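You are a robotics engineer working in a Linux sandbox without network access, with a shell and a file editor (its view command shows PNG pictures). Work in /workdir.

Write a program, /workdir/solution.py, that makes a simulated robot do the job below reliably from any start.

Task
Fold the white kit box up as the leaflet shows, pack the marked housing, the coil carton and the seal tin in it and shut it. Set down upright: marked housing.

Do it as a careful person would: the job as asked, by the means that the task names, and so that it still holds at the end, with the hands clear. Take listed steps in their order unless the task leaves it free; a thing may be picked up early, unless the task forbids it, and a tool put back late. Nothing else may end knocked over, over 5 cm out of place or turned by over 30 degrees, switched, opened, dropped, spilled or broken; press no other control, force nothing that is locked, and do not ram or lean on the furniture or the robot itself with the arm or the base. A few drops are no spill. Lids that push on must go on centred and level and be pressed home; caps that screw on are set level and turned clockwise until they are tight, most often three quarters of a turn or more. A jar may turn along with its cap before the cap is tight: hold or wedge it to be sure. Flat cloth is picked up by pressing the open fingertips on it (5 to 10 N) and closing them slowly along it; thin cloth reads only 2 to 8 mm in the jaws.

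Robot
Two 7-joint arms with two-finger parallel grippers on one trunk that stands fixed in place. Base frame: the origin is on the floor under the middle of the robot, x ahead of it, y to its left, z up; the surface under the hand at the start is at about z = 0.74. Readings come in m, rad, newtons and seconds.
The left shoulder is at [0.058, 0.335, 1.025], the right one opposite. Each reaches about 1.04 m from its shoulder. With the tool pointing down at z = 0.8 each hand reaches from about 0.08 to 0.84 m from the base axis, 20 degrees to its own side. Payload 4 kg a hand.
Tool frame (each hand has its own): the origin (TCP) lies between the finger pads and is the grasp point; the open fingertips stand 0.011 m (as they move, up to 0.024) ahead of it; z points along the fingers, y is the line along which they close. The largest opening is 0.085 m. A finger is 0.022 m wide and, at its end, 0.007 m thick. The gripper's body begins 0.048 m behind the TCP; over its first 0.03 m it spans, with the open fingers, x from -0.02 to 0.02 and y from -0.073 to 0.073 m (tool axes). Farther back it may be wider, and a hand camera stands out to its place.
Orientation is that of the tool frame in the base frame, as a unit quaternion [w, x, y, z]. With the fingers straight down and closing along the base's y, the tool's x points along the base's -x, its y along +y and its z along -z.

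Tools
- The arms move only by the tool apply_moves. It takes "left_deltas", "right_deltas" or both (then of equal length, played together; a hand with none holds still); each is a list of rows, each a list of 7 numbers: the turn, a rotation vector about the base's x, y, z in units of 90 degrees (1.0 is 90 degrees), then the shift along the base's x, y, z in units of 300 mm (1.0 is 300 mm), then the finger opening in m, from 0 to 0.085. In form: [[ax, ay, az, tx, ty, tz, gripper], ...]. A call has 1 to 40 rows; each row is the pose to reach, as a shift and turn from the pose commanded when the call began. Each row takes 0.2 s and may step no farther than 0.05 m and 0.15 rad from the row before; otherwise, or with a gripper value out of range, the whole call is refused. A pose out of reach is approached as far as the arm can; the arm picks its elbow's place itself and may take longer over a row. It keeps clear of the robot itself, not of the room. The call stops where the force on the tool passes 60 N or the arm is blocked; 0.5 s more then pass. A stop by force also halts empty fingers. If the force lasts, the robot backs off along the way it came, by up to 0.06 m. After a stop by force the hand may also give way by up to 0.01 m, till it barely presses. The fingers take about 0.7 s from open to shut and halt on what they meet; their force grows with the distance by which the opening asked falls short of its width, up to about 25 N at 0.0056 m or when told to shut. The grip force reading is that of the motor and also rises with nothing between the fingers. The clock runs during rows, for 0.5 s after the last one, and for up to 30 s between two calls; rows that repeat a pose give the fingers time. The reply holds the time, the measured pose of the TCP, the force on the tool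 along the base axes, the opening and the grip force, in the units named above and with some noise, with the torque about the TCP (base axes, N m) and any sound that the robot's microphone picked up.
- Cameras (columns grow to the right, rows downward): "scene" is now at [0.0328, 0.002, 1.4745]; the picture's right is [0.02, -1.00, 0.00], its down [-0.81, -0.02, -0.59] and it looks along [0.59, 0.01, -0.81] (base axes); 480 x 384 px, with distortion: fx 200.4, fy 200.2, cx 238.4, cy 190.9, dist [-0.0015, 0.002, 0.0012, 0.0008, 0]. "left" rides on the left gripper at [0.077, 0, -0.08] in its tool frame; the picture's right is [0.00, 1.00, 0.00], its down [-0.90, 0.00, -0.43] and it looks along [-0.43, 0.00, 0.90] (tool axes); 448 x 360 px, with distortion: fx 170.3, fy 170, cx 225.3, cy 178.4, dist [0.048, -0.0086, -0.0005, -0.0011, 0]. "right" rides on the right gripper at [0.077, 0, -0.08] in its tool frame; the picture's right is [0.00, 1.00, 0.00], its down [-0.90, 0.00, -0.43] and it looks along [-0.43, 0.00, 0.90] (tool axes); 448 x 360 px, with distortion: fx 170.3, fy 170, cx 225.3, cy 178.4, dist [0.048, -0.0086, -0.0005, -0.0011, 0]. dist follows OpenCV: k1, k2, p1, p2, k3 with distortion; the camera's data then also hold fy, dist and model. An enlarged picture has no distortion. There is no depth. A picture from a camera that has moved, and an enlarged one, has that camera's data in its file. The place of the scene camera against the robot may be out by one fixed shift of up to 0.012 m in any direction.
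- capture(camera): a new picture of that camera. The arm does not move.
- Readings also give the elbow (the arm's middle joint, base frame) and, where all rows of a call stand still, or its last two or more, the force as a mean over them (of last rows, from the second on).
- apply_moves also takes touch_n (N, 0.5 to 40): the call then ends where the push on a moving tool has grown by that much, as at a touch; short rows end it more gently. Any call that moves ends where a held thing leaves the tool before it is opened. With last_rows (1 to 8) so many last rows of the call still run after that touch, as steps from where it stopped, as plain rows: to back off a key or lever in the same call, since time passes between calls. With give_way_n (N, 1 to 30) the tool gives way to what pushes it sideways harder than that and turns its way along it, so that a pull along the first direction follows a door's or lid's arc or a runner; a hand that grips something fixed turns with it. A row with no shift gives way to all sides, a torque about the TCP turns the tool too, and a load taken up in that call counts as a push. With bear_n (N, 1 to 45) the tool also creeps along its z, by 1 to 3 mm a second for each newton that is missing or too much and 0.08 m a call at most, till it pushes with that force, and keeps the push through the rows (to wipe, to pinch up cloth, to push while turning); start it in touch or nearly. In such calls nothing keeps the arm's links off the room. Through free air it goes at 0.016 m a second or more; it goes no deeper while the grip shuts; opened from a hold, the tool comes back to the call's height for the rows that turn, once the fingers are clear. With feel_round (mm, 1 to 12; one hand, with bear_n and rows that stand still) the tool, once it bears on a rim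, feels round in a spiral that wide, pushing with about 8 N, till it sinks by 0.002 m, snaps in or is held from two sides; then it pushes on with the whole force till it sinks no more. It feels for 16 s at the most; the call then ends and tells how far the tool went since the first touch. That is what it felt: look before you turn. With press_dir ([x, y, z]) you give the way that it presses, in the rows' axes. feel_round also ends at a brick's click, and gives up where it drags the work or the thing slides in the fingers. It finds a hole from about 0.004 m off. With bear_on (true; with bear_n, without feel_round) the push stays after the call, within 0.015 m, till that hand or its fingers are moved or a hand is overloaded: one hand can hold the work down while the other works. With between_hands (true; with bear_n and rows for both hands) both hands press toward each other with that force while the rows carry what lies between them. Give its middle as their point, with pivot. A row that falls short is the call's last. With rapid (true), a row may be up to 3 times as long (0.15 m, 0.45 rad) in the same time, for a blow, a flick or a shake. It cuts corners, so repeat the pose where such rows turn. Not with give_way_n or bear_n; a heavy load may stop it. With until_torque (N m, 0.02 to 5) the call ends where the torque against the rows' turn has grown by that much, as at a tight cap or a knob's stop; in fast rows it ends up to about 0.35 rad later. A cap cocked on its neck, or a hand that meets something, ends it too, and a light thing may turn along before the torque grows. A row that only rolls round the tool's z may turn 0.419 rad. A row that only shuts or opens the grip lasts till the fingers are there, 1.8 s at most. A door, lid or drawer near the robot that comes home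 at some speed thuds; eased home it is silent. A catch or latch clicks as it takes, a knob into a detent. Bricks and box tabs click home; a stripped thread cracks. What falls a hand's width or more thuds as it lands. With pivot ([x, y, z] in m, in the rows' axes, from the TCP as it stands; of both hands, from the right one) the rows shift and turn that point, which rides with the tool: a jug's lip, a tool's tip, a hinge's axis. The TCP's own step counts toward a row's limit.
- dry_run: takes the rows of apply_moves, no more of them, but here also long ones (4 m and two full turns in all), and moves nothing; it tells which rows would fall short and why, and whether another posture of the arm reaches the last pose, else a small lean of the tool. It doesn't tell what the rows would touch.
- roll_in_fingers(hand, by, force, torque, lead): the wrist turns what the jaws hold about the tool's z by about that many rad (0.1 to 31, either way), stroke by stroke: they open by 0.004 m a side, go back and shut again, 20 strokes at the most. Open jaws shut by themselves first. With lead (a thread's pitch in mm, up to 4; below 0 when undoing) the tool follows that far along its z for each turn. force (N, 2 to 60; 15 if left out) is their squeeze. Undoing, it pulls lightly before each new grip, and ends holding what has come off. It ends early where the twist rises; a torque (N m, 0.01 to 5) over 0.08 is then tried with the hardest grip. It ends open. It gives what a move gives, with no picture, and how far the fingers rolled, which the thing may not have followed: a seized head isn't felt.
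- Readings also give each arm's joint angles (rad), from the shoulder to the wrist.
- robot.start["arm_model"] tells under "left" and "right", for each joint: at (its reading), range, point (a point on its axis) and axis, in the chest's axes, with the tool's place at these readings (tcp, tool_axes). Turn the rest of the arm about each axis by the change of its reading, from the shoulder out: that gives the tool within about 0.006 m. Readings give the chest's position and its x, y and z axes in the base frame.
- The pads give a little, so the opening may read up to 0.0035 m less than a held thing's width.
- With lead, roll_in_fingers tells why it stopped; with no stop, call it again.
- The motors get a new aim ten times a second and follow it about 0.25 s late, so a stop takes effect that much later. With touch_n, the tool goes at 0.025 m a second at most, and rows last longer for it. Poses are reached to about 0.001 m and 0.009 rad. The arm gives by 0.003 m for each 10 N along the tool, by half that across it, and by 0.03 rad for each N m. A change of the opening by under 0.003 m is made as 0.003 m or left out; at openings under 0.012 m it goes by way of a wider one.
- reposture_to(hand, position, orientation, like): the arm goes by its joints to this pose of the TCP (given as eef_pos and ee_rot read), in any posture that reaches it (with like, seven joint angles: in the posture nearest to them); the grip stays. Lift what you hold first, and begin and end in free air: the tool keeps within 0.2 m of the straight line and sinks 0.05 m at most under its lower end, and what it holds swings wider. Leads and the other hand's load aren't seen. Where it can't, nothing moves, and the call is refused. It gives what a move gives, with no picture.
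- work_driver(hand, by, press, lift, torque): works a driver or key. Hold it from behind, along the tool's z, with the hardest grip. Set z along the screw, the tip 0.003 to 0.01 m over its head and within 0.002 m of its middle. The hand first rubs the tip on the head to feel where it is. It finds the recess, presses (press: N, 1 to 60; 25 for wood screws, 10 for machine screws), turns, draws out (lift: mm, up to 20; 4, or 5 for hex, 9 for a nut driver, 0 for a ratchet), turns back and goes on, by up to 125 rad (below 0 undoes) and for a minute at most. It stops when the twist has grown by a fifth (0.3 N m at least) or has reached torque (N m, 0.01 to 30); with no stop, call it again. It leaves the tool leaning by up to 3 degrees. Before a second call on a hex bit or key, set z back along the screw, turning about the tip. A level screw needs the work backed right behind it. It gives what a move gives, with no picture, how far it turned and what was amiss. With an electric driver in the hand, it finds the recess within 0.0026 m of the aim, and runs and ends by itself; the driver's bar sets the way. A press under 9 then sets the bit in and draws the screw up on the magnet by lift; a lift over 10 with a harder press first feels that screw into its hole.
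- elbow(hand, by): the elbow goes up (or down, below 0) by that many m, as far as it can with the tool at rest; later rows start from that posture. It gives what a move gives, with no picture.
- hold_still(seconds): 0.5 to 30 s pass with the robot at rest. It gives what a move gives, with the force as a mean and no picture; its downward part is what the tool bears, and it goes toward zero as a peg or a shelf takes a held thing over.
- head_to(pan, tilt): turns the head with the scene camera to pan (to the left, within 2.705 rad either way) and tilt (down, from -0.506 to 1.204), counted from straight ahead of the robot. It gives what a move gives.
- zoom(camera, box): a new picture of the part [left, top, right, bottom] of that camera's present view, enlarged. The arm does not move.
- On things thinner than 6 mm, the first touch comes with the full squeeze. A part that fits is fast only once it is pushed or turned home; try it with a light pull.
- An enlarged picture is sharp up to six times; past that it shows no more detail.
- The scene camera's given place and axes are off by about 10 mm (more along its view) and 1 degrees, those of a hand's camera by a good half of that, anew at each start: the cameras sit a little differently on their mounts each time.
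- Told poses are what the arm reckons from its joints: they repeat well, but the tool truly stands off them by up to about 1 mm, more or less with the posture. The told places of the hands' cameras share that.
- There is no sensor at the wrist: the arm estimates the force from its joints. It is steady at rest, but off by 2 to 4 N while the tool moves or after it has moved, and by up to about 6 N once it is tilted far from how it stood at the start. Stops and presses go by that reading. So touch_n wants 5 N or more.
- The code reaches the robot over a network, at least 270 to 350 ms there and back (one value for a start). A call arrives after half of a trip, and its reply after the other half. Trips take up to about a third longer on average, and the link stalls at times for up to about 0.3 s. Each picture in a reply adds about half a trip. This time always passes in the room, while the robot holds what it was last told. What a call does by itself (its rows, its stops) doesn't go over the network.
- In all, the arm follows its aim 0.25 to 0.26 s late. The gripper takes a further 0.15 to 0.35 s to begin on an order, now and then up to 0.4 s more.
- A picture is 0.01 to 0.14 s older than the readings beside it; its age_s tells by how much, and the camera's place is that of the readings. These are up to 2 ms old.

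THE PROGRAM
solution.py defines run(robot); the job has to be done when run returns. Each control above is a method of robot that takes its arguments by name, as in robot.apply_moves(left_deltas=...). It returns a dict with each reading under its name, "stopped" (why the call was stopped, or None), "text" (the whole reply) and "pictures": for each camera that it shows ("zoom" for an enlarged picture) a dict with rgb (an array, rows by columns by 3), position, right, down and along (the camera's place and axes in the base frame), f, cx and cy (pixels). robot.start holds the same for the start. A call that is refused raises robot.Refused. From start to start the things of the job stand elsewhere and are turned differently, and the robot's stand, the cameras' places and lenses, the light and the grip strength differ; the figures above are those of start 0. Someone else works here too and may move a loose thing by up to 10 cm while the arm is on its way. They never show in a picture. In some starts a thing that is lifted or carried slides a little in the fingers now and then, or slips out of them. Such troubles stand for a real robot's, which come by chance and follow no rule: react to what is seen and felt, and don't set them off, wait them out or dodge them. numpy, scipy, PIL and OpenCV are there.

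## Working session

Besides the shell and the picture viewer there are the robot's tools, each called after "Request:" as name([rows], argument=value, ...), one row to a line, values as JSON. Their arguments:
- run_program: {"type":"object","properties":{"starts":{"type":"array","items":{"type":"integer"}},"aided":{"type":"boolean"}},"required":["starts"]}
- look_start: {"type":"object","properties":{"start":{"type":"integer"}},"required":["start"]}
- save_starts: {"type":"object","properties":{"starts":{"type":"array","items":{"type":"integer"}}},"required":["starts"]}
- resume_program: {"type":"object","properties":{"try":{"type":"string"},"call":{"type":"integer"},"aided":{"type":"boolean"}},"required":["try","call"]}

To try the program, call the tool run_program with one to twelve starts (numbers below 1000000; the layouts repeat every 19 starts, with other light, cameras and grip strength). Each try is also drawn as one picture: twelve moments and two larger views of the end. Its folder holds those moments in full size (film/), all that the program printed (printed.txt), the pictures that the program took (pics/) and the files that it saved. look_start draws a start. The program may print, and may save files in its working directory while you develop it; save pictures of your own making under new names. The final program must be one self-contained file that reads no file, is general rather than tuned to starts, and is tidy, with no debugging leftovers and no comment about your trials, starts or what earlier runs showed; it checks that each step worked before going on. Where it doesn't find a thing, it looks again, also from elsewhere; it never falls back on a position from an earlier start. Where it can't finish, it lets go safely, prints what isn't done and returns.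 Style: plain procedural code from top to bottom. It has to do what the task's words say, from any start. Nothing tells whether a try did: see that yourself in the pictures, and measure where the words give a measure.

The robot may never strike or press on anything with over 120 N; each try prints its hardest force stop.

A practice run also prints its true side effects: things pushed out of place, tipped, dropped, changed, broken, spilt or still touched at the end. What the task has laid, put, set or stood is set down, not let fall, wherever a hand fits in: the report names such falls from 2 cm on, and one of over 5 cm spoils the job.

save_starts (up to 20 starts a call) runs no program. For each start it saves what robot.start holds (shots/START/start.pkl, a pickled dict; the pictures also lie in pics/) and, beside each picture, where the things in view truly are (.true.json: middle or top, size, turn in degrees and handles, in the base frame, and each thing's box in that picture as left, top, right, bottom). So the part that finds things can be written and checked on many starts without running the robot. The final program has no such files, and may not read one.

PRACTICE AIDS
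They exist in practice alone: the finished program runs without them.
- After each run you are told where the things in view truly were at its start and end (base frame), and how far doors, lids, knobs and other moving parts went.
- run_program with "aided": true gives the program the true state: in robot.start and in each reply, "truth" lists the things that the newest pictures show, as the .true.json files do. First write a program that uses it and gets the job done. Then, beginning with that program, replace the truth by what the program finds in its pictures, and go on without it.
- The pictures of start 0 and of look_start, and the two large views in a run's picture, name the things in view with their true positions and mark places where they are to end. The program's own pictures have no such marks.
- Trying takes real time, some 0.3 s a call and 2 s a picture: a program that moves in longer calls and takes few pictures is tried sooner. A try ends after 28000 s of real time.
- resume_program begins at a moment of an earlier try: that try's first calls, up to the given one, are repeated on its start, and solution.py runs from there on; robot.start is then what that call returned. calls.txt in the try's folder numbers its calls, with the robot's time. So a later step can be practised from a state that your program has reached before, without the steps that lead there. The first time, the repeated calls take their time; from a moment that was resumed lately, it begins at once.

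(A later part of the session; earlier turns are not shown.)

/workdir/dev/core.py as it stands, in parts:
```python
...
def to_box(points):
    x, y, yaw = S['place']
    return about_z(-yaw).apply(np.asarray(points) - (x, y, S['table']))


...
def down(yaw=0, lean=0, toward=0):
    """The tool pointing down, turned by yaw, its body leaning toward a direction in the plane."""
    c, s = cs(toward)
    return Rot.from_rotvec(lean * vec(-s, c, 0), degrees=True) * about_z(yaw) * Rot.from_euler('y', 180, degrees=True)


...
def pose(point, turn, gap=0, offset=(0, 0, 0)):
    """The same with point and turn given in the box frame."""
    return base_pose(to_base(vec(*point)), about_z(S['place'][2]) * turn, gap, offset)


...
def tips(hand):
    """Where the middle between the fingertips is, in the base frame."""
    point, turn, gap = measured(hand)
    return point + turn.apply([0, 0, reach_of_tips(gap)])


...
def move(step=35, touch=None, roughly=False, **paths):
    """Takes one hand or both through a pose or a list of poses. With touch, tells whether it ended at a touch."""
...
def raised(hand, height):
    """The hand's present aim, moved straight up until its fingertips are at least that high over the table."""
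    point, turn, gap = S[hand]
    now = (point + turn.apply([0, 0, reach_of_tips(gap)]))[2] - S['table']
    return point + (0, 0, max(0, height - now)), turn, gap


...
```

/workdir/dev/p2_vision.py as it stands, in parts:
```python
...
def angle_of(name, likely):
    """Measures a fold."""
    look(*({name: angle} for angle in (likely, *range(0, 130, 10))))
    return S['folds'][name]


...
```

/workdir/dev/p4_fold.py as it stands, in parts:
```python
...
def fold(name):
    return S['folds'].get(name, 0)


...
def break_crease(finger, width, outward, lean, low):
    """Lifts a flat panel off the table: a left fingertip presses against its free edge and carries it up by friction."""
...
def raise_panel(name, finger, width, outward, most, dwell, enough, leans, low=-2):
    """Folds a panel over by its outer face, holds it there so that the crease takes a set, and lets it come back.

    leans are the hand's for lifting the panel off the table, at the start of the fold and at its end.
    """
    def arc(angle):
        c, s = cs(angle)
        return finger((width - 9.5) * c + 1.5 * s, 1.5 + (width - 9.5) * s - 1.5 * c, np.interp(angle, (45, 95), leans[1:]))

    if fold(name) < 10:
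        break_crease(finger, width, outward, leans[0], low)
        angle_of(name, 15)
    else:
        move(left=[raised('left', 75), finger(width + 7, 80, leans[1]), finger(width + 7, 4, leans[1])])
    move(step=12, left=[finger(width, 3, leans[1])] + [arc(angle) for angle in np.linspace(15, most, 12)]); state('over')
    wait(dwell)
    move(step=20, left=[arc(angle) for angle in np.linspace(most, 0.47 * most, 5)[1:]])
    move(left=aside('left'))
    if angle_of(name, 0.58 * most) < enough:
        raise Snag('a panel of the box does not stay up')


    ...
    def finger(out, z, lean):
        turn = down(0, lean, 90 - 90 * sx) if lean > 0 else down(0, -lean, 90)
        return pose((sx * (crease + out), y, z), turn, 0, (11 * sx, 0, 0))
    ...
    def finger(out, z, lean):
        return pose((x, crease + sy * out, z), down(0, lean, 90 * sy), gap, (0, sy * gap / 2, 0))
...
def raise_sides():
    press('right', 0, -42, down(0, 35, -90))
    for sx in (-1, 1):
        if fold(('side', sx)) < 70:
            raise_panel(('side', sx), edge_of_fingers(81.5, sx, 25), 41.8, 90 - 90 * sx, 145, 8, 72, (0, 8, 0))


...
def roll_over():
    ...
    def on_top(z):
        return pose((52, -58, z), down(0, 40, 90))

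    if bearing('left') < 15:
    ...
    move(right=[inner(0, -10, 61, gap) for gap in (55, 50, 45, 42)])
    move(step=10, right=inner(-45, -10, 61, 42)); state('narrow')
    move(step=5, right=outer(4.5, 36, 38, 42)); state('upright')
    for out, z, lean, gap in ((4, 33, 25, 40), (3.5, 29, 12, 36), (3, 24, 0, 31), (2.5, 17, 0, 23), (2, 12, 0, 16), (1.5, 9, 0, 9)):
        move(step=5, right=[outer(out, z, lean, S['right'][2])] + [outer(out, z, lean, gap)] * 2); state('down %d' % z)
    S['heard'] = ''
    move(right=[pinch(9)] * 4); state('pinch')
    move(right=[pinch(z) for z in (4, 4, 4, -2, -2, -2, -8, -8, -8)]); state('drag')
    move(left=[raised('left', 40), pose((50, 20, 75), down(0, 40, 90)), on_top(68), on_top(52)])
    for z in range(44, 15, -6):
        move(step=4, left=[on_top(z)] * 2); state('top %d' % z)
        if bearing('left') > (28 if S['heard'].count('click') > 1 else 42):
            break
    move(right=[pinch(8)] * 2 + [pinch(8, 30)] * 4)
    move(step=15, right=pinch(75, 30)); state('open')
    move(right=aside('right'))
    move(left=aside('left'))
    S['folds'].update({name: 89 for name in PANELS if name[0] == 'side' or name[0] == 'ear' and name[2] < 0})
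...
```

```bash
cd /workdir; for s in 41 47 53 55; do echo == $s; grep -E "^  (drag|top|open|pinch)|heard|SNAG" runs/046_start$s/log.txt | sed -E 's/ (LFe|RFe|LBe|RBe)=[-0-9]+//g' | cut -c1-200; done; echo; grep -A12 -B6 "SNAG" runs/046_start47/log.txt | sed -E 's/ (LFe|RFe|LBe|RBe)=[-0-9]+//g' | cut -c1-200; grep -A3 -B6 "SNAG" runs/046_start41/log.txt | cut -c1-200
```

```text
== 41
SNAG raise the sides a panel of the box does not stay up
  pinch t373 Ls=87 Rs=87 F=91 T=58 I=122 off -0.6,-1.2,-0.2 | L 2,43,4 F-2,0,29 g0 R -44,-59,15 F1,-4,10 g9
  drag t376 Ls=88 Rs=88 F=91 T=60 I=120 off -0.6,-1.2,-0.2 | L 2,43,4 F-2,1,28 g0 R -44,-58,14 F-5,-14,39 g9
  top 44 t381 Ls=88 Rs=88 F=90 T=62 I=118 off -0.3,-0.2,-0.3 | L 53,-58,50 F-4,1,12 g0 R -43,-57,14 F-5,-13,39 g9
  top 38 t382 Ls=88 Rs=88 F=90 T=64 I=115 off 0.1,0.1,-0.3 | L 53,-58,50 F-6,2,22 g0 R -43,-57,14 F-4,-12,38 g9
   KEY heard click, click
  top 32 t384 Ls=89 Rs=89 F=90 T=83 I=98 off 0.3,0.3,-0.2 | L 53,-58,48 F-8,4,30 g0 R -43,-57,11 F-3,-11,35 g10
  open t388 Ls=89 Rs=89 F=90 T=92 I=88 off 0.9,-0.3,-0.9 | L 54,-59,47 F-6,1,28 g0 R -46,-58,75 F2,1,-0 g30
== 47
  pinch t310 Ls=87 Rs=87 F=91 T=48 I=124 off -1.9,-0.8,-0.5 | L 1,43,5 F0,1,30 g0 R -44,-58,21 F-6,-7,18 g11
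  drag t312 Ls=88 Rs=88 F=91 T=59 I=120 off -1.9,-0.8,-0.5 | L 1,44,5 F1,2,29 g0 R -44,-59,20 F-12,-16,42 g9
  top 44 t316 Ls=88 Rs=88 F=91 T=61 I=119 off 0.1,4.9,0.2 | L 52,-59,50 F-1,-0,13 g0 R -42,-54,20 F-6,-8,37 g9
  top 38 t318 Ls=88 Rs=88 F=90 T=61 I=118 off 0.1,5.1,0.2 | L 52,-59,49 F-3,-0,23 g0 R -42,-54,19 F-5,-8,38 g9
  top 32 t319 Ls=88 Rs=88 F=90 T=63 I=116 off 0.1,5.1,-0.3 | L 53,-59,49 F-5,1,35 g0 R -41,-54,19 F-5,-8,38 g9
  top 26 t321 Ls=88 Rs=88 F=90 T=67 I=113 off 0.5,5.1,-0.4 | L 53,-59,48 F-7,2,45 g0 R -41,-54,19 F-5,-8,36 g9
  open t325 Ls=88 Rs=88 F=89 T=79 I=100 off 1.1,4.9,-0.3 | L 54,-61,47 F-5,-1,43 g0 R -45,-58,75 F-2,2,1 g30
   KEY heard click, click
SNAG raise the wings a panel of the box does not stay up
== 53
  pinch t285 Ls=87 Rs=87 F=91 T=58 I=122 B=1 off -1.6,-1.1,-0.5 | L 2,44,5 F-1,1,29 g0 R -44,-59,15 F-1,-5,11 g10
  drag t287 Ls=88 Rs=88 F=91 T=61 I=119 B=1 off -1.6,-0.9,-0.5 | L 2,44,5 F-1,1,29 g0 R -43,-59,6 F-2,-9,24 g10
  top 44 t291 Ls=88 Rs=88 F=90 T=62 I=118 off -1.9,0.9,-0.1 | L 52,-59,51 F-2,-1,14 g0 R -43,-58,4 F-1,-8,22 g9
  top 38 t293 Ls=88 Rs=88 F=90 T=64 I=116 off -1.7,0.9,-0.2 | L 53,-60,50 F-3,-2,21 g0 R -43,-58,4 F-1,-7,21 g9
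  top 32 t294 Ls=88 Rs=88 F=90 T=68 I=112 off -1.5,0.9,-0.2 | L 53,-60,50 F-6,-1,30 g0 R -42,-58,4 F-0,-7,20 g9
  top 26 t296 Ls=88 Rs=88 F=90 T=75 I=105 off -1.6,1.1,-0.2 | L 53,-60,48 F-6,2,38 g0 R -42,-58,4 F-0,-7,20 g9
   KEY heard click, click
  top 20 t297 Ls=89 Rs=89 F=90 T=80 I=100 off -1.6,1.1,-0.2 | L 53,-60,48 F-8,3,47 g0 R -42,-58,4 F0,-7,20 g9
  open t301 Ls=90 Rs=90 F=90 T=93 I=87 off -0.7,0.2,-0.2 | L 54,-62,47 F-5,-0,46 g0 R -44,-58,76 F0,0,-1 g30
== 55
  pinch t308 Ls=87 Rs=87 F=91 T=58 I=121 B=1 off -0.9,-1.6,-0.2 | L 2,42,5 F-1,2,30 g0 R -43,-59,13 F-1,1,8 g9
  drag t311 Ls=88 Rs=88 F=91 T=60 I=119 B=1 off -0.9,-1.6,-0.2 | L 2,43,5 F-1,3,29 g0 R -43,-59,13 F-7,-8,37 g9
  top 44 t315 Ls=88 Rs=88 F=90 T=62 I=118 off -0.3,-1.0,-0.4 | L 53,-57,49 F-0,3,11 g0 R -43,-58,12 F-6,-7,37 g9
  top 38 t317 Ls=88 Rs=88 F=90 T=67 I=113 off -0.2,-0.8,-0.4 | L 53,-57,48 F-2,4,21 g0 R -43,-58,12 F-6,-6,35 g9
   KEY heard click, click
  top 32 t318 Ls=89 Rs=89 F=90 T=82 I=98 off -0.2,-0.8,-0.4 | L 54,-57,46 F-3,7,29 g0 R -43,-58,10 F-5,-6,32 g9
  open t323 Ls=89 Rs=89 F=90 T=90 I=90 off 0.7,-1.6,-0.5 | L 54,-58,46 F-1,3,29 g0 R -45,-58,75 F-0,2,-1 g30

  press f0 2 k 1.1 t341 Ls=89 Rs=89 T=81 I=98 off -1.3,-0.6,-0.5 | L -2,289,110 F-0,-0,1 g0 R -0,126,4 F-8,-6,28 g0
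  push t349 Ls=89 Rs=89 T=81 I=98 off -0.2,0.2,-0.9 | L -120,185,1 F-17,3,8 g0 R 2,127,5 F0,-1,24 g0
  arc t352 Ls=89 Rs=89 T=81 I=98 off 0.3,-0.0,-1.8 | L -101,182,23 F-1,-1,1 g0 R 4,127,4 F2,-1,22 g0
  look v33 moved 1.9 q0.89 s0.54 err -1.0,-1.4,-0.4 Lw=1(0)
  over t359 Ls=89 Rs=89 T=81 I=98 off -1.0,-1.4,-0.4 | L -65,182,8 F2,0,1 g0 R -0,126,4 F-4,-3,24 g0
  look v34 moved 1.0 q0.90 s0.71 err -0.9,-0.4,-0.3 Lw=-1(0)
SNAG raise the wings a panel of the box does not stay up
  look v36 moved 2.8 q0.92 s1.00 err -0.5,-0.1,-0.2
  look v37 moved 4.6 q0.92 s0.70 err -1.0,-0.6,-0.5
  press f0 1 k 1.1 t393 Ls=89 Rs=89 T=81 I=98 off -1.0,-0.6,-0.5 | L -80,184,250 F2,-1,0 g85 R -1,127,4 F-10,-6,26 g0
  push t400 Ls=89 Rs=89 T=81 I=98 off -0.5,-0.1,-1.2 | L -121,183,1 F-16,3,10 g0 R 1,127,4 F-1,-3,24 g0
  arc t402 Ls=89 Rs=89 T=81 I=98 Lw=40 off 0.5,0.0,-1.5 | L -110,184,23 F-14,4,7 g0 R 3,127,4 F1,-1,23 g0
  look v38 moved 1.8 q0.89 s0.54 err -0.9,-1.1,-0.4 Lw=16(16)
  over t409 Ls=89 Rs=89 T=81 I=98 Lw=164 off -0.9,-0.6,-1.1 | L -64,182,10 F0,-1,4 g0 R 1,126,4 F-3,-0,25 g0
  look v39 moved 0.4 q0.89 s0.70 err -1.2,-0.8,-0.4 Lw=99(98)
  push t427 Ls=89 Rs=89 T=80 I=98 Lw=98 Rw=1 off -1.0,-0.0,0.7 | L 119,184,1 F16,2,2 g0 R -3,127,4 F-11,-1,26 g0
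  arc t430 Ls=89 Rs=89 T=80 I=98 Lw=98 Rw=47 off -0.9,-0.0,1.2 | L 108,184,27 F12,3,8 g0 R -4,128,4 F-11,-2,27 g0
  look v40 moved 1.3 q0.89 s0.67 err -0.9,-1.3,0.0 Rw=14(20)
  over t436 Ls=89 Rs=89 T=80 I=98 Lw=98 Rw=164 off -0.9,-1.3,0.0 | L 65,182,10 F1,-1,5 g0 R -1,126,5 F-4,1,25 g0
  press f0 0 k 1.8 t129  off 0.6,-0.4,0.2 | L -57,295,251 F-1,-1,-1 g85 R -1,-42,5 F-8,-9,29 g0
  push t138  off 2.8,0.6,-0.7 | L -132,26,1 F-21,-1,13 g0 R 1,-41,5 F3,-5,25 g0
  arc t141 Ls=3 off 6.6,0.8,-2.5 | L -111,24,27 F-1,0,0 g0 R 3,-41,5 F5,-3,24 g0
  look v21 moved 5.6 q0.99 s0.26 err 0.9,-0.2,-0.0 Ls=5(3)
  over t148 Ls=3 off 5.9,0.5,-2.1 | L -67,24,21 F-1,-0,0 g0 R 2,-41,5 F0,-4,24 g0
  look v22 moved 4.9 q0.98 s0.77 err 1.2,-0.3,-0.1 Ls=4(3)
SNAG raise the sides a panel of the box does not stay up
  look v24 moved 0.7 q0.98 s1.00 err 0.7,-0.6,-0.1
  look v28 moved 0.8 q0.98 s0.78 err 0.6,-0.5,-0.1
  press f0 1 k 1.6 t181 Ls=3 off 0.6,-0.5,-0.1 | L -89,290,250 F-2,-0,0 g85 R 0,-42,5 F-6,-12,32 g0
```

```bash
cd /workdir; python3 - <<'E'
import re
p='dev/p4_fold.py'; s=open(p).read()
s=s.replace("""    if fold(name) < 10:
        break_crease(finger, width, outward, leans[0], low)
        angle_of(name, 15)
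    else:
        move(left=[raised('left', 75), finger(width + 7, 80, leans[1]), finger(width + 7, 4, leans[1])])
""","""    if fold(name) >= 10:
        move(left=[raised('left', 75), finger(width + 7, 80, leans[1]), finger(width + 7, 4, leans[1])])
    for _ in range(2 * (fold(name) < 10)):
        break_crease(finger, width, outward, leans[0], low)
        if angle_of(name, 15) > 6:
            break
""")
s=s.replace("41.8, 90 - 90 * sx, 145, 8, 72","41.8, 90 - 90 * sx, 143, 8, 72")
s=s.replace("""        return pose((52, -58, z), down(0, 40, 90))
""","""        return pose((52, to_box(tips('right'))[1] + 1, z), down(0, 40, 90))
""")
s=s.replace("""    move(left=[raised('left', 40), pose((50, 20, 75), down(0, 40, 90)), on_top(68), on_top(52)])
""","""    move(left=[raised('left', 40), pose((50, 20, 75), down(0, 40, 90)), on_top(68)])
    move(left=on_top(53))
""")
open(p,'w').write(s)
E
python3 dev/mk.py JOB
```

```text
(no output)
```

Request:
run_program(starts=[39,47,53,56,59,61], aided=true)

```text
start 39: the program ran to its end; ended at 573 s after 245 calls; force stops 0; side effects: none; picture: runs/047_start39/film.png
truly, at the start (base frame, m): white kit box middle [0.336, 0.071, 0.741], turned -6.0 degrees; marked housing middle [0.577, -0.008, 0.756], turned -132.0 degrees; white kit box inside top [0.336, 0.073, 0.743], turned -6.0 degrees; coil carton middle [0.602, -0.106, 0.755], turned 51.0 degrees; seal tin middle [0.266, -0.133, 0.75], turned 29.0 degrees; white kit box right back ear middle [0.447, 0.142, 0.741], turned to 0.0 degrees (shut 90.0, open 0.0); white kit box right lid wing middle [0.445, 0.224, 0.741], turned to 0.0 degrees (shut 90.0, open 0.0); white kit box back wall middle [0.344, 0.154, 0.741], turned to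 -0.0 degrees (shut 90.0, open 0.0); white kit box lid middle [0.352, 0.231, 0.741], turned to -0.0 degrees (shut 90.0, open 0.0); white kit box right side middle [0.438, 0.06, 0.741], turned to 0.0 degrees (shut 90.0, open 0.0); red air hose middle [0.41, -0.335, 0.743]; white kit box lid flap middle [0.36, 0.304, 0.741], turned to 0.0 degrees (shut 90.0, open 0.0); white kit box left lid wing middle [0.26, 0.244, 0.741], turned to 0.0 degrees (shut 90.0, open 0.0); white kit box left back ear middle [0.242, 0.164, 0.741], turned to 0.0 degrees (shut 90.0, open 0.0); white kit box right front ear middle [0.429, -0.025, 0.741], turned to -0.0 degrees (shut 90.0, open 0.0); white kit box front wall middle [0.327, -0.012, 0.741], turned to -0.0 degrees (shut 90.0, open 0.0)
truly, at the end (base frame, m): white kit box middle [0.435, 0.157, 0.742], turned -6.0 degrees; marked housing middle [0.585, -0.061, 0.756], turned -133.0 degrees; white kit box inside top [0.435, 0.159, 0.743], turned -6.0 degrees; coil carton middle [0.603, -0.106, 0.755], turned 50.0 degrees; seal tin middle [0.266, -0.133, 0.75], turned 29.0 degrees; white kit box lid flap middle [0.459, 0.384, 0.755], turned to 54.4 degrees (shut 90.0, open 0.0); red air hose middle [0.41, -0.335, 0.743]; white kit box left lid wing middle [0.378, 0.328, 0.757], turned to 99.1 degrees (shut 90.0, open 0.0); red plug middle [0.291, -0.365, 0.747], turned -90.0 degrees; yellow plug middle [0.291, -0.425, 0.747], turned -90.0 degrees; red plug middle [0.291, -0.305, 0.747], turned -90.0 degrees; white kit box lid middle [0.452, 0.318, 0.742], turned to 0.0 degrees (shut 90.0, open 0.0); white kit box right lid wing middle [0.526, 0.312, 0.757], turned to 98.5 degrees (shut 90.0, open 0.0); white kit box left back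 ear middle [0.384, 0.222, 0.763], turned to 87.9 degrees (shut 90.0, open 0.0); white kit box back wall middle [0.444, 0.24, 0.742], turned to -0.1 degrees (shut 90.0, open 0.0); white kit box right back ear middle [0.498, 0.21, 0.763], turned to 87.7 degrees (shut 90.0, open 0.0)
truly, parts that move: white kit box right back ear turns from 90 (shut) to 0 (open) degrees: 0 at the start, -5.3 to 154 on the way, 87.7 at the end; white kit box right lid wing turns from 90 (shut) to 0 (open) degrees: 0 at the start, 0 to 166.6 on the way, 98.5 at the end; white kit box back wall turns from 90 (shut) to 0 (open) degrees: -0 at the start, -0.4 to 1 on the way, -0.1 at the end; white kit box lid turns from 90 (shut) to 0 (open) degrees: -0 at the start, -0.1 to 0.2 on the way, 0 at the end; white kit box right side turns from 90 (shut) to 0 (open) degrees: 0 at the start, 0 to 137 on the way, 89.5 at the end; white kit box lid flap turns from 90 (shut) to 0 (open) degrees: 0 at the start, 0 to 97.4 on the way, 54.4 at the end; white kit box left lid wing turns from 90 (shut) to 0 (open) degrees: 0 at the start, 0 to 167.6 on the way, 99.1 at the end; white kit box left back ear turns from 90 (shut) to 0 (open) degrees: 0 at the start, 0 to 153.8 on the way, 87.9 at the end
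Could not pack the marked housing: the fingers come down on something.
Could not pack the marked housing: the fingers come down on something.
Could not pack the marked housing: the fingers come down on something.
Could not pack the marked housing: the fingers come down on something.
Could not pack the marked housing: the fingers come down on something.
Not done: pack the marked housing, pack the coil carton, pack the seal tin, shut the lid.

start 47: the program ran to its end; ended at 847 s after 379 calls; force stops 0; side effects: none; picture: runs/047_start47/film.png
truly, at the start (base frame, m): white kit box middle [0.458, 0.259, 0.741], turned -13.0 degrees; marked housing middle [0.495, -0.148, 0.756], turned -162.0 degrees; white kit box inside top [0.458, 0.261, 0.743], turned -13.0 degrees; coil carton middle [0.524, -0.039, 0.755], turned 77.0 degrees; seal tin middle [0.377, 0.044, 0.75], turned -128.0 degrees; white kit box lid middle [0.494, 0.416, 0.741], turned to -0.0 degrees (shut 90.0, open 0.0); white kit box back wall middle [0.476, 0.34, 0.741], turned to -0.0 degrees (shut 90.0, open 0.0); white kit box right lid wing middle [0.585, 0.398, 0.741], turned to 0.0 degrees (shut 90.0, open 0.0); white kit box right back ear middle [0.576, 0.317, 0.741], turned to 0.0 degrees (shut 90.0, open 0.0); white kit box lid flap middle [0.51, 0.488, 0.741], turned to 0.0 degrees (shut 90.0, open 0.0); white kit box left lid wing middle [0.404, 0.44, 0.741], turned to 0.0 degrees (shut 90.0, open 0.0); white kit box left back ear middle [0.376, 0.363, 0.741], turned to 0.0 degrees (shut 90.0, open 0.0); red air hose middle [0.46, -0.335, 0.743]; white kit box right side middle [0.558, 0.236, 0.741], turned to 0.0 degrees (shut 90.0, open 0.0); white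 kit box left side middle [0.357, 0.282, 0.741], turned to 0.0 degrees (shut 90.0, open 0.0); red plug middle [0.341, -0.305, 0.747], turned -90.0 degrees
truly, at the end (base frame, m): white kit box middle [0.468, 0.267, 0.741], turned -5.0 degrees; marked housing middle [0.463, 0.274, 0.759], turned -95.0 degrees; white kit box inside top [0.468, 0.269, 0.743], turned -5.0 degrees; coil carton middle [0.422, 0.278, 0.758], turned 85.0 degrees; seal tin middle [0.509, 0.27, 0.753], turned -173.0 degrees; white kit box left lid wing middle [0.407, 0.434, 0.766], turned to 98.9 degrees (shut 90.0, open 0.0); white kit box lid flap middle [0.487, 0.491, 0.774], turned to 52.0 degrees (shut 90.0, open 0.0); red plug middle [0.341, -0.365, 0.747], turned -90.0 degrees; yellow plug middle [0.341, -0.425, 0.747], turned -90.0 degrees; white kit box lid middle [0.481, 0.427, 0.75], turned to 8.8 degrees (shut 90.0, open 0.0); white kit box left back ear middle [0.416, 0.33, 0.763], turned to 88.7 degrees (shut 90.0, open 0.0); red air hose middle [0.46, -0.335, 0.743]; red plug middle [0.341, -0.305, 0.747], turned -90.0 degrees; white kit box right lid wing middle [0.556, 0.421, 0.766], turned to 98.1 degrees (shut 90.0, open 0.0); white kit box back wall middle [0.475, 0.35, 0.741], turned to -0.0 degrees (shut 90.0, open 0.0); white kit box left side middle [0.386, 0.274, 0.763], turned to 89.5 degrees (shut 90.0, open 0.0)
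truly, parts that move: white kit box lid turns from 90 (shut) to 0 (open) degrees: -0 at the start, -0.1 to 24.7 on the way, 8.8 at the end; white kit box back wall turns from 90 (shut) to 0 (open) degrees: -0 at the start, -0.3 to 1 on the way, -0 at the end; white kit box right lid wing turns from 90 (shut) to 0 (open) degrees: 0 at the start, 0 to 166.1 on the way, 98.1 at the end; white kit box right back ear turns from 90 (shut) to 0 (open) degrees: 0 at the start, -5.2 to 154.8 on the way, 88.2 at the end; white kit box lid flap turns from 90 (shut) to 0 (open) degrees: 0 at the start, 0 to 93.5 on the way, 52 at the end; white kit box left lid wing turns from 90 (shut) to 0 (open) degrees: 0 at the start, 0 to 167.5 on the way, 98.9 at the end; white kit box left back ear turns from 90 (shut) to 0 (open) degrees: 0 at the start, -1.8 to 153.4 on the way, 88.7 at the end; white kit box right side turns from 90 (shut) to 0 (open) degrees: 0 at the start, 0 to 136.9 on the way, 89.5 at the end
Could not shut the lid: the left hand does not reach.
Could not shut the lid: the left hand does not reach.
Could not shut the lid: the left hand does not reach.
Could not shut the lid: the left hand does not reach.
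Could not shut the lid: the left hand does not reach.
Not done: shut the lid.

start 53: the program ran to its end; ended at 621 s after 282 calls; force stops 0; side effects: none; picture: runs/047_start53/film.png
truly, at the start (base frame, m): white kit box middle [0.504, 0.144, 0.741], turned -15.0 degrees; marked housing middle [0.576, -0.134, 0.756], turned 166.0 degrees; white kit box inside top [0.504, 0.146, 0.743], turned -15.0 degrees; coil carton middle [0.414, -0.126, 0.755], turned -100.0 degrees; seal tin middle [0.707, -0.069, 0.75], turned 133.0 degrees; white kit box back wall middle [0.525, 0.224, 0.741], turned to -0.0 degrees (shut 90.0, open 0.0); white kit box left back ear middle [0.426, 0.25, 0.741], turned to 0.0 degrees (shut 90.0, open 0.0); red plug middle [0.441, -0.405, 0.747], turned -90.0 degrees; white kit box lid middle [0.545, 0.3, 0.741], turned to -0.0 degrees (shut 90.0, open 0.0); white kit box left side middle [0.404, 0.17, 0.741], turned to 0.0 degrees (shut 90.0, open 0.0); white kit box left lid wing middle [0.456, 0.326, 0.741], turned to 0.0 degrees (shut 90.0, open 0.0); white kit box right back ear middle [0.624, 0.197, 0.741], turned to 0.0 degrees (shut 90.0, open 0.0); red air hose middle [0.56, -0.435, 0.743]; white kit box right lid wing middle [0.636, 0.278, 0.741], turned to 0.0 degrees (shut 90.0, open 0.0); white kit box right side middle [0.604, 0.117, 0.741], turned to 0.0 degrees (shut 90.0, open 0.0); white kit box front wall middle [0.483, 0.063, 0.741], turned to -0.0 degrees (shut 90.0, open 0.0)
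truly, at the end (base frame, m): white kit box middle [0.512, 0.143, 0.741], turned -6.0 degrees; marked housing middle [0.508, 0.149, 0.759], turned 85.0 degrees; white kit box inside top [0.512, 0.145, 0.743], turned -6.0 degrees; coil carton middle [0.467, 0.154, 0.758], turned -96.0 degrees; seal tin middle [0.553, 0.145, 0.753], turned 116.0 degrees; red plug middle [0.441, -0.405, 0.747], turned -90.0 degrees; red plug middle [0.441, -0.465, 0.747], turned -90.0 degrees; yellow plug middle [0.441, -0.525, 0.747], turned -90.0 degrees; red air hose middle [0.56, -0.435, 0.743]; white kit box left back ear middle [0.461, 0.207, 0.763], turned to 89.3 degrees (shut 90.0, open 0.0); white kit box back wall middle [0.518, 0.206, 0.763], turned to 87.3 degrees (shut 90.0, open 0.0); white kit box left lid wing middle [0.438, 0.156, 0.766], turned to 98.3 degrees (shut 90.0, open 0.0); white kit box left side middle [0.431, 0.151, 0.763], turned to 89.8 degrees (shut 90.0, open 0.0); white kit box lid middle [0.513, 0.15, 0.781], turned to 95.9 degrees (shut 90.0, open 0.0); white kit box right back ear middle [0.575, 0.196, 0.763], turned to 89.3 degrees (shut 90.0, open 0.0); white kit box right lid wing middle [0.587, 0.141, 0.766], turned to 99.5 degrees (shut 90.0, open 0.0)
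truly, parts that move: white kit box back wall turns from 90 (shut) to 0 (open) degrees: -0 at the start, -0.4 to 90.6 on the way, 87.3 at the end; white kit box left back ear turns from 90 (shut) to 0 (open) degrees: 0 at the start, -6.9 to 152.9 on the way, 89.3 at the end; white kit box lid turns from 90 (shut) to 0 (open) degrees: -0 at the start, -0.1 to 95.9 on the way, 95.9 at the end; white kit box left side turns from 90 (shut) to 0 (open) degrees: 0 at the start, 0 to 137.7 on the way, 89.8 at the end; white kit box left lid wing turns from 90 (shut) to 0 (open) degrees: 0 at the start, 0 to 167 on the way, 98.3 at the end; white kit box right back ear turns from 90 (shut) to 0 (open) degrees: 0 at the start, -2.9 to 156.7 on the way, 89.3 at the end; white kit box right lid wing turns from 90 (shut) to 0 (open) degrees: 0 at the start, 0 to 169.3 on the way, 99.5 at the end; white kit box right side turns from 90 (shut) to 0 (open) degrees: 0 at the start, 0 to 135.8 on the way, 89.8 at the end
Could not pack the marked housing: the marked housing is not in the fingers.
The box is folded, packed and shut.

start 56: the program ran to its end; ended at 675 s after 293 calls; force stops 0; side effects: none; picture: runs/047_start56/film.png
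truly, at the start (base frame, m): white kit box middle [0.459, 0.2, 0.741], turned -5.0 degrees; marked housing middle [0.507, -0.115, 0.756], turned -57.0 degrees; white kit box inside top [0.459, 0.202, 0.743], turned -5.0 degrees; coil carton middle [0.27, -0.12, 0.755], turned -31.0 degrees; seal tin middle [0.331, 0.0, 0.75], turned 54.0 degrees; white kit box back wall middle [0.466, 0.283, 0.741], turned to -0.0 degrees (shut 90.0, open 0.0); white kit box lid middle [0.472, 0.361, 0.741], turned to -0.0 degrees (shut 90.0, open 0.0); white kit box left back ear middle [0.363, 0.291, 0.741], turned to 0.0 degrees (shut 90.0, open 0.0); white kit box left lid wing middle [0.38, 0.372, 0.741], turned to 0.0 degrees (shut 90.0, open 0.0); white kit box right back ear middle [0.568, 0.274, 0.741], turned to 0.0 degrees (shut 90.0, open 0.0); white kit box right lid wing middle [0.565, 0.356, 0.741], turned to 0.0 degrees (shut 90.0, open 0.0); white kit box left side middle [0.356, 0.209, 0.741], turned to 0.0 degrees (shut 90.0, open 0.0); white kit box lid flap middle [0.478, 0.434, 0.741], turned to 0.0 degrees (shut 90.0, open 0.0); white kit box right side middle [0.562, 0.192, 0.741], turned to 0.0 degrees (shut 90.0, open 0.0); white kit box front wall middle [0.452, 0.117, 0.741], turned to -0.0 degrees (shut 90.0, open 0.0); leaflet middle [0.721, 0.223, 0.873], turned -91.0 degrees
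truly, at the end (base frame, m): white kit box middle [0.455, 0.206, 0.741], turned -8.0 degrees; marked housing middle [0.452, 0.213, 0.759], turned -98.0 degrees; white kit box inside top [0.455, 0.208, 0.743], turned -8.0 degrees; seal tin middle [0.495, 0.207, 0.753], turned 6.0 degrees; red air hose middle [0.41, -0.335, 0.743]; red plug middle [0.291, -0.365, 0.747], turned -90.0 degrees; yellow plug middle [0.291, -0.425, 0.747], turned -90.0 degrees; red plug middle [0.291, -0.305, 0.747], turned -90.0 degrees; white kit box left back ear middle [0.407, 0.272, 0.763], turned to 89.3 degrees (shut 90.0, open 0.0); white kit box back wall middle [0.464, 0.268, 0.763], turned to 87.3 degrees (shut 90.0, open 0.0); white kit box lid middle [0.456, 0.213, 0.781], turned to 95.8 degrees (shut 90.0, open 0.0); white kit box left lid wing middle [0.382, 0.222, 0.766], turned to 98.9 degrees (shut 90.0, open 0.0); white kit box right back ear middle [0.52, 0.256, 0.763], turned to 89.3 degrees (shut 90.0, open 0.0); white kit box left side middle [0.374, 0.218, 0.763], turned to 89.7 degrees (shut 90.0, open 0.0); white kit box right lid wing middle [0.53, 0.2, 0.766], turned to 97.3 degrees (shut 90.0, open 0.0); white kit box wall top middle [0.447, 0.148, 0.784], turned to 91.2 degrees (shut 90.0, open 0.0)
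truly, parts that move: white kit box back wall turns from 90 (shut) to 0 (open) degrees: -0 at the start, -0.3 to 90.6 on the way, 87.3 at the end; white kit box lid turns from 90 (shut) to 0 (open) degrees: -0 at the start, -0.2 to 95.8 on the way, 95.8 at the end; white kit box left back ear turns from 90 (shut) to 0 (open) degrees: 0 at the start, -6.6 to 152.6 on the way, 89.3 at the end; white kit box left lid wing turns from 90 (shut) to 0 (open) degrees: 0 at the start, 0 to 167.8 on the way, 98.9 at the end; white kit box right back ear turns from 90 (shut) to 0 (open) degrees: 0 at the start, -2.8 to 155.2 on the way, 89.3 at the end; white kit box right lid wing turns from 90 (shut) to 0 (open) degrees: 0 at the start, 0 to 165.2 on the way, 97.3 at the end; white kit box left side turns from 90 (shut) to 0 (open) degrees: 0 at the start, 0 to 137.6 on the way, 89.7 at the end; white kit box lid flap turns from 90 (shut) to 0 (open) degrees: 0 at the start, 0 to 100.6 on the way, 83.5 at the end
Could not raise the wings: a panel of the box does not stay up.
The box is folded, packed and shut.

start 59: the program ran to its end; ended at 614 s after 271 calls; force stops 0; side effects: none; picture: runs/047_start59/film.png
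truly, at the start (base frame, m): white kit box middle [0.402, 0.226, 0.741], turned -9.0 degrees; marked housing middle [0.545, -0.005, 0.756], turned -150.0 degrees; white kit box inside top [0.403, 0.227, 0.743], turned -9.0 degrees; coil carton middle [0.263, 0.018, 0.755], turned 80.0 degrees; seal tin middle [0.271, -0.143, 0.75], turned 60.0 degrees; white kit box right lid wing middle [0.519, 0.374, 0.741], turned to 0.0 degrees (shut 90.0, open 0.0); white kit box lid middle [0.427, 0.385, 0.741], turned to -0.0 degrees (shut 90.0, open 0.0); white kit box right back ear middle [0.517, 0.292, 0.741], turned to 0.0 degrees (shut 90.0, open 0.0); white kit box lid flap middle [0.438, 0.458, 0.741], turned to 0.0 degrees (shut 90.0, open 0.0); leaflet middle [0.695, 0.298, 0.873], turned -85.0 degrees; white kit box back wall middle [0.415, 0.308, 0.741], turned to -0.0 degrees (shut 90.0, open 0.0); white kit box left lid wing middle [0.336, 0.402, 0.741], turned to 0.0 degrees (shut 90.0, open 0.0); white kit box right side middle [0.504, 0.21, 0.741], turned to 0.0 degrees (shut 90.0, open 0.0); white kit box left back ear middle [0.313, 0.323, 0.741], turned to 0.0 degrees (shut 90.0, open 0.0); white kit box left side middle [0.301, 0.241, 0.741], turned to 0.0 degrees (shut 90.0, open 0.0); white kit box right front ear middle [0.491, 0.126, 0.741], turned to -0.0 degrees (shut 90.0, open 0.0)
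truly, at the end (base frame, m): white kit box middle [0.413, 0.206, 0.741], turned -4.0 degrees; marked housing middle [0.409, 0.212, 0.759], turned -94.0 degrees; white kit box inside top [0.413, 0.207, 0.743], turned -4.0 degrees; red air hose middle [0.41, -0.335, 0.743]; red plug middle [0.291, -0.365, 0.747], turned -90.0 degrees; yellow plug middle [0.291, -0.425, 0.747], turned -90.0 degrees; red plug middle [0.291, -0.305, 0.747], turned -90.0 degrees; white kit box back wall middle [0.417, 0.268, 0.763], turned to 87.3 degrees (shut 90.0, open 0.0); white kit box left back ear middle [0.36, 0.268, 0.763], turned to 89.3 degrees (shut 90.0, open 0.0); white kit box right back ear middle [0.474, 0.26, 0.763], turned to 89.3 degrees (shut 90.0, open 0.0); white kit box lid middle [0.414, 0.213, 0.781], turned to 95.9 degrees (shut 90.0, open 0.0); white kit box left lid wing middle [0.339, 0.216, 0.766], turned to 98.1 degrees (shut 90.0, open 0.0); white kit box left side middle [0.332, 0.211, 0.763], turned to 89.8 degrees (shut 90.0, open 0.0); white kit box right lid wing middle [0.488, 0.206, 0.766], turned to 98.4 degrees (shut 90.0, open 0.0); white kit box right side middle [0.495, 0.2, 0.763], turned to 89.8 degrees (shut 90.0, open 0.0); leaflet middle [0.695, 0.298, 0.873], turned -85.0 degrees
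truly, parts that move: white kit box right lid wing turns from 90 (shut) to 0 (open) degrees: 0 at the start, 0 to 167.4 on the way, 98.4 at the end; white kit box lid turns from 90 (shut) to 0 (open) degrees: -0 at the start, -0.2 to 95.9 on the way, 95.9 at the end; white kit box right back ear turns from 90 (shut) to 0 (open) degrees: 0 at the start, -7.6 to 153.3 on the way, 89.3 at the end; white kit box lid flap turns from 90 (shut) to 0 (open) degrees: 0 at the start, 0 to 99.7 on the way, 83.5 at the end; white kit box back wall turns from 90 (shut) to 0 (open) degrees: -0 at the start, -0.6 to 90.6 on the way, 87.3 at the end; white kit box left lid wing turns from 90 (shut) to 0 (open) degrees: 0 at the start, 0 to 167.4 on the way, 98.1 at the end; white kit box right side turns from 90 (shut) to 0 (open) degrees: 0 at the start, 0 to 138.1 on the way, 89.8 at the end; white kit box left back ear turns from 90 (shut) to 0 (open) degrees: 0 at the start, -4.8 to 155.6 on the way, 89.3 at the end
The box is folded, packed and shut.

start 61: the program ran to its end; ended at 629 s after 283 calls; force stops 0; side effects: none; picture: runs/047_start61/film.png
truly, at the start (base frame, m): white kit box middle [0.477, 0.155, 0.741], turned 4.0 degrees; marked housing middle [0.575, -0.14, 0.756], turned 162.0 degrees; white kit box inside top [0.477, 0.156, 0.743], turned 4.0 degrees; coil carton middle [0.45, -0.23, 0.755], turned 41.0 degrees; seal tin middle [0.35, -0.223, 0.75], turned 73.0 degrees; white kit box right side middle [0.579, 0.163, 0.741], turned to 0.0 degrees (shut 90.0, open 0.0); white kit box front wall middle [0.483, 0.072, 0.741], turned to -0.0 degrees (shut 90.0, open 0.0); white kit box right front ear middle [0.586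, 0.078, 0.741], turned to -0.0 degrees (shut 90.0, open 0.0); white kit box back wall middle [0.47, 0.238, 0.741], turned to -0.0 degrees (shut 90.0, open 0.0); white kit box right back ear middle [0.573, 0.245, 0.741], turned to 0.0 degrees (shut 90.0, open 0.0); white kit box wall top middle [0.485, 0.047, 0.741], turned to -0.0 degrees (shut 90.0, open 0.0); white kit box inner wall middle [0.487, 0.022, 0.741], turned to 0.0 degrees (shut 90.0, open 0.0); white kit box left side middle [0.374, 0.147, 0.741], turned to 0.0 degrees (shut 90.0, open 0.0); white kit box left front ear middle [0.381, 0.062, 0.741], turned to -0.0 degrees (shut 90.0, open 0.0); white kit box left back ear middle [0.368, 0.229, 0.741], turned to 0.0 degrees (shut 90.0, open 0.0); white kit box lid middle [0.464, 0.316, 0.741], turned to -0.0 degrees (shut 90.0, open 0.0)
truly, at the end (base frame, m): white kit box middle [0.477, 0.147, 0.741], turned -1.0 degrees; marked housing middle [0.472, 0.152, 0.759], turned 89.0 degrees; white kit box inside top [0.477, 0.149, 0.743], turned -1.0 degrees; coil carton middle [0.432, 0.153, 0.758], turned 89.0 degrees; red plug middle [0.341, -0.405, 0.747], turned -90.0 degrees; red air hose middle [0.46, -0.435, 0.743]; red plug middle [0.341, -0.465, 0.747], turned -90.0 degrees; yellow plug middle [0.341, -0.525, 0.747], turned -90.0 degrees; white kit box left back ear middle [0.421, 0.207, 0.763], turned to 89.6 degrees (shut 90.0, open 0.0); white kit box back wall middle [0.478, 0.21, 0.763], turned to 87.3 degrees (shut 90.0, open 0.0); white kit box right back ear middle [0.535, 0.205, 0.763], turned to 89.6 degrees (shut 90.0, open 0.0); white kit box lid middle [0.477, 0.154, 0.781], turned to 95.7 degrees (shut 90.0, open 0.0); white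 kit box left lid wing middle [0.402, 0.154, 0.766], turned to 96.9 degrees (shut 90.0, open 0.0); white kit box left side middle [0.396, 0.149, 0.763], turned to 89.7 degrees (shut 90.0, open 0.0); white kit box right lid wing middle [0.552, 0.152, 0.766], turned to 97.2 degrees (shut 90.0, open 0.0); folded work t-shirt middle [0.479, 0.788, 0.77], turned -89.0 degrees
truly, parts that move: white kit box right side turns from 90 (shut) to 0 (open) degrees: 0 at the start, 0 to 136.2 on the way, 89.7 at the end; white kit box front wall turns from 90 (shut) to 0 (open) degrees: -0 at the start, -0 to 91.9 on the way, 89.3 at the end; white kit box right front ear turns from 90 (shut) to 0 (open) degrees: -0 at the start, -3.8 to 154.6 on the way, 89.5 at the end; white kit box back wall turns from 90 (shut) to 0 (open) degrees: -0 at the start, -0.7 to 90.6 on the way, 87.3 at the end; white kit box right back ear turns from 90 (shut) to 0 (open) degrees: 0 at the start, -3.8 to 154.7 on the way, 89.6 at the end; white kit box wall top turns from 90 (shut) to 0 (open) degrees: -0 at the start, -0 to 91.4 on the way, 89.3 at the end; white kit box inner wall turns from 90 (shut) to 0 (open) degrees: 0 at the start, 0 to 122.4 on the way, 89.8 at the end; white kit box left side turns from 90 (shut) to 0 (open) degrees: 0 at the start, 0 to 137.5 on the way, 89.7 at the end
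Could not pack the marked housing: the marked housing is not in the fingers.
The box is folded, packed and shut.
```

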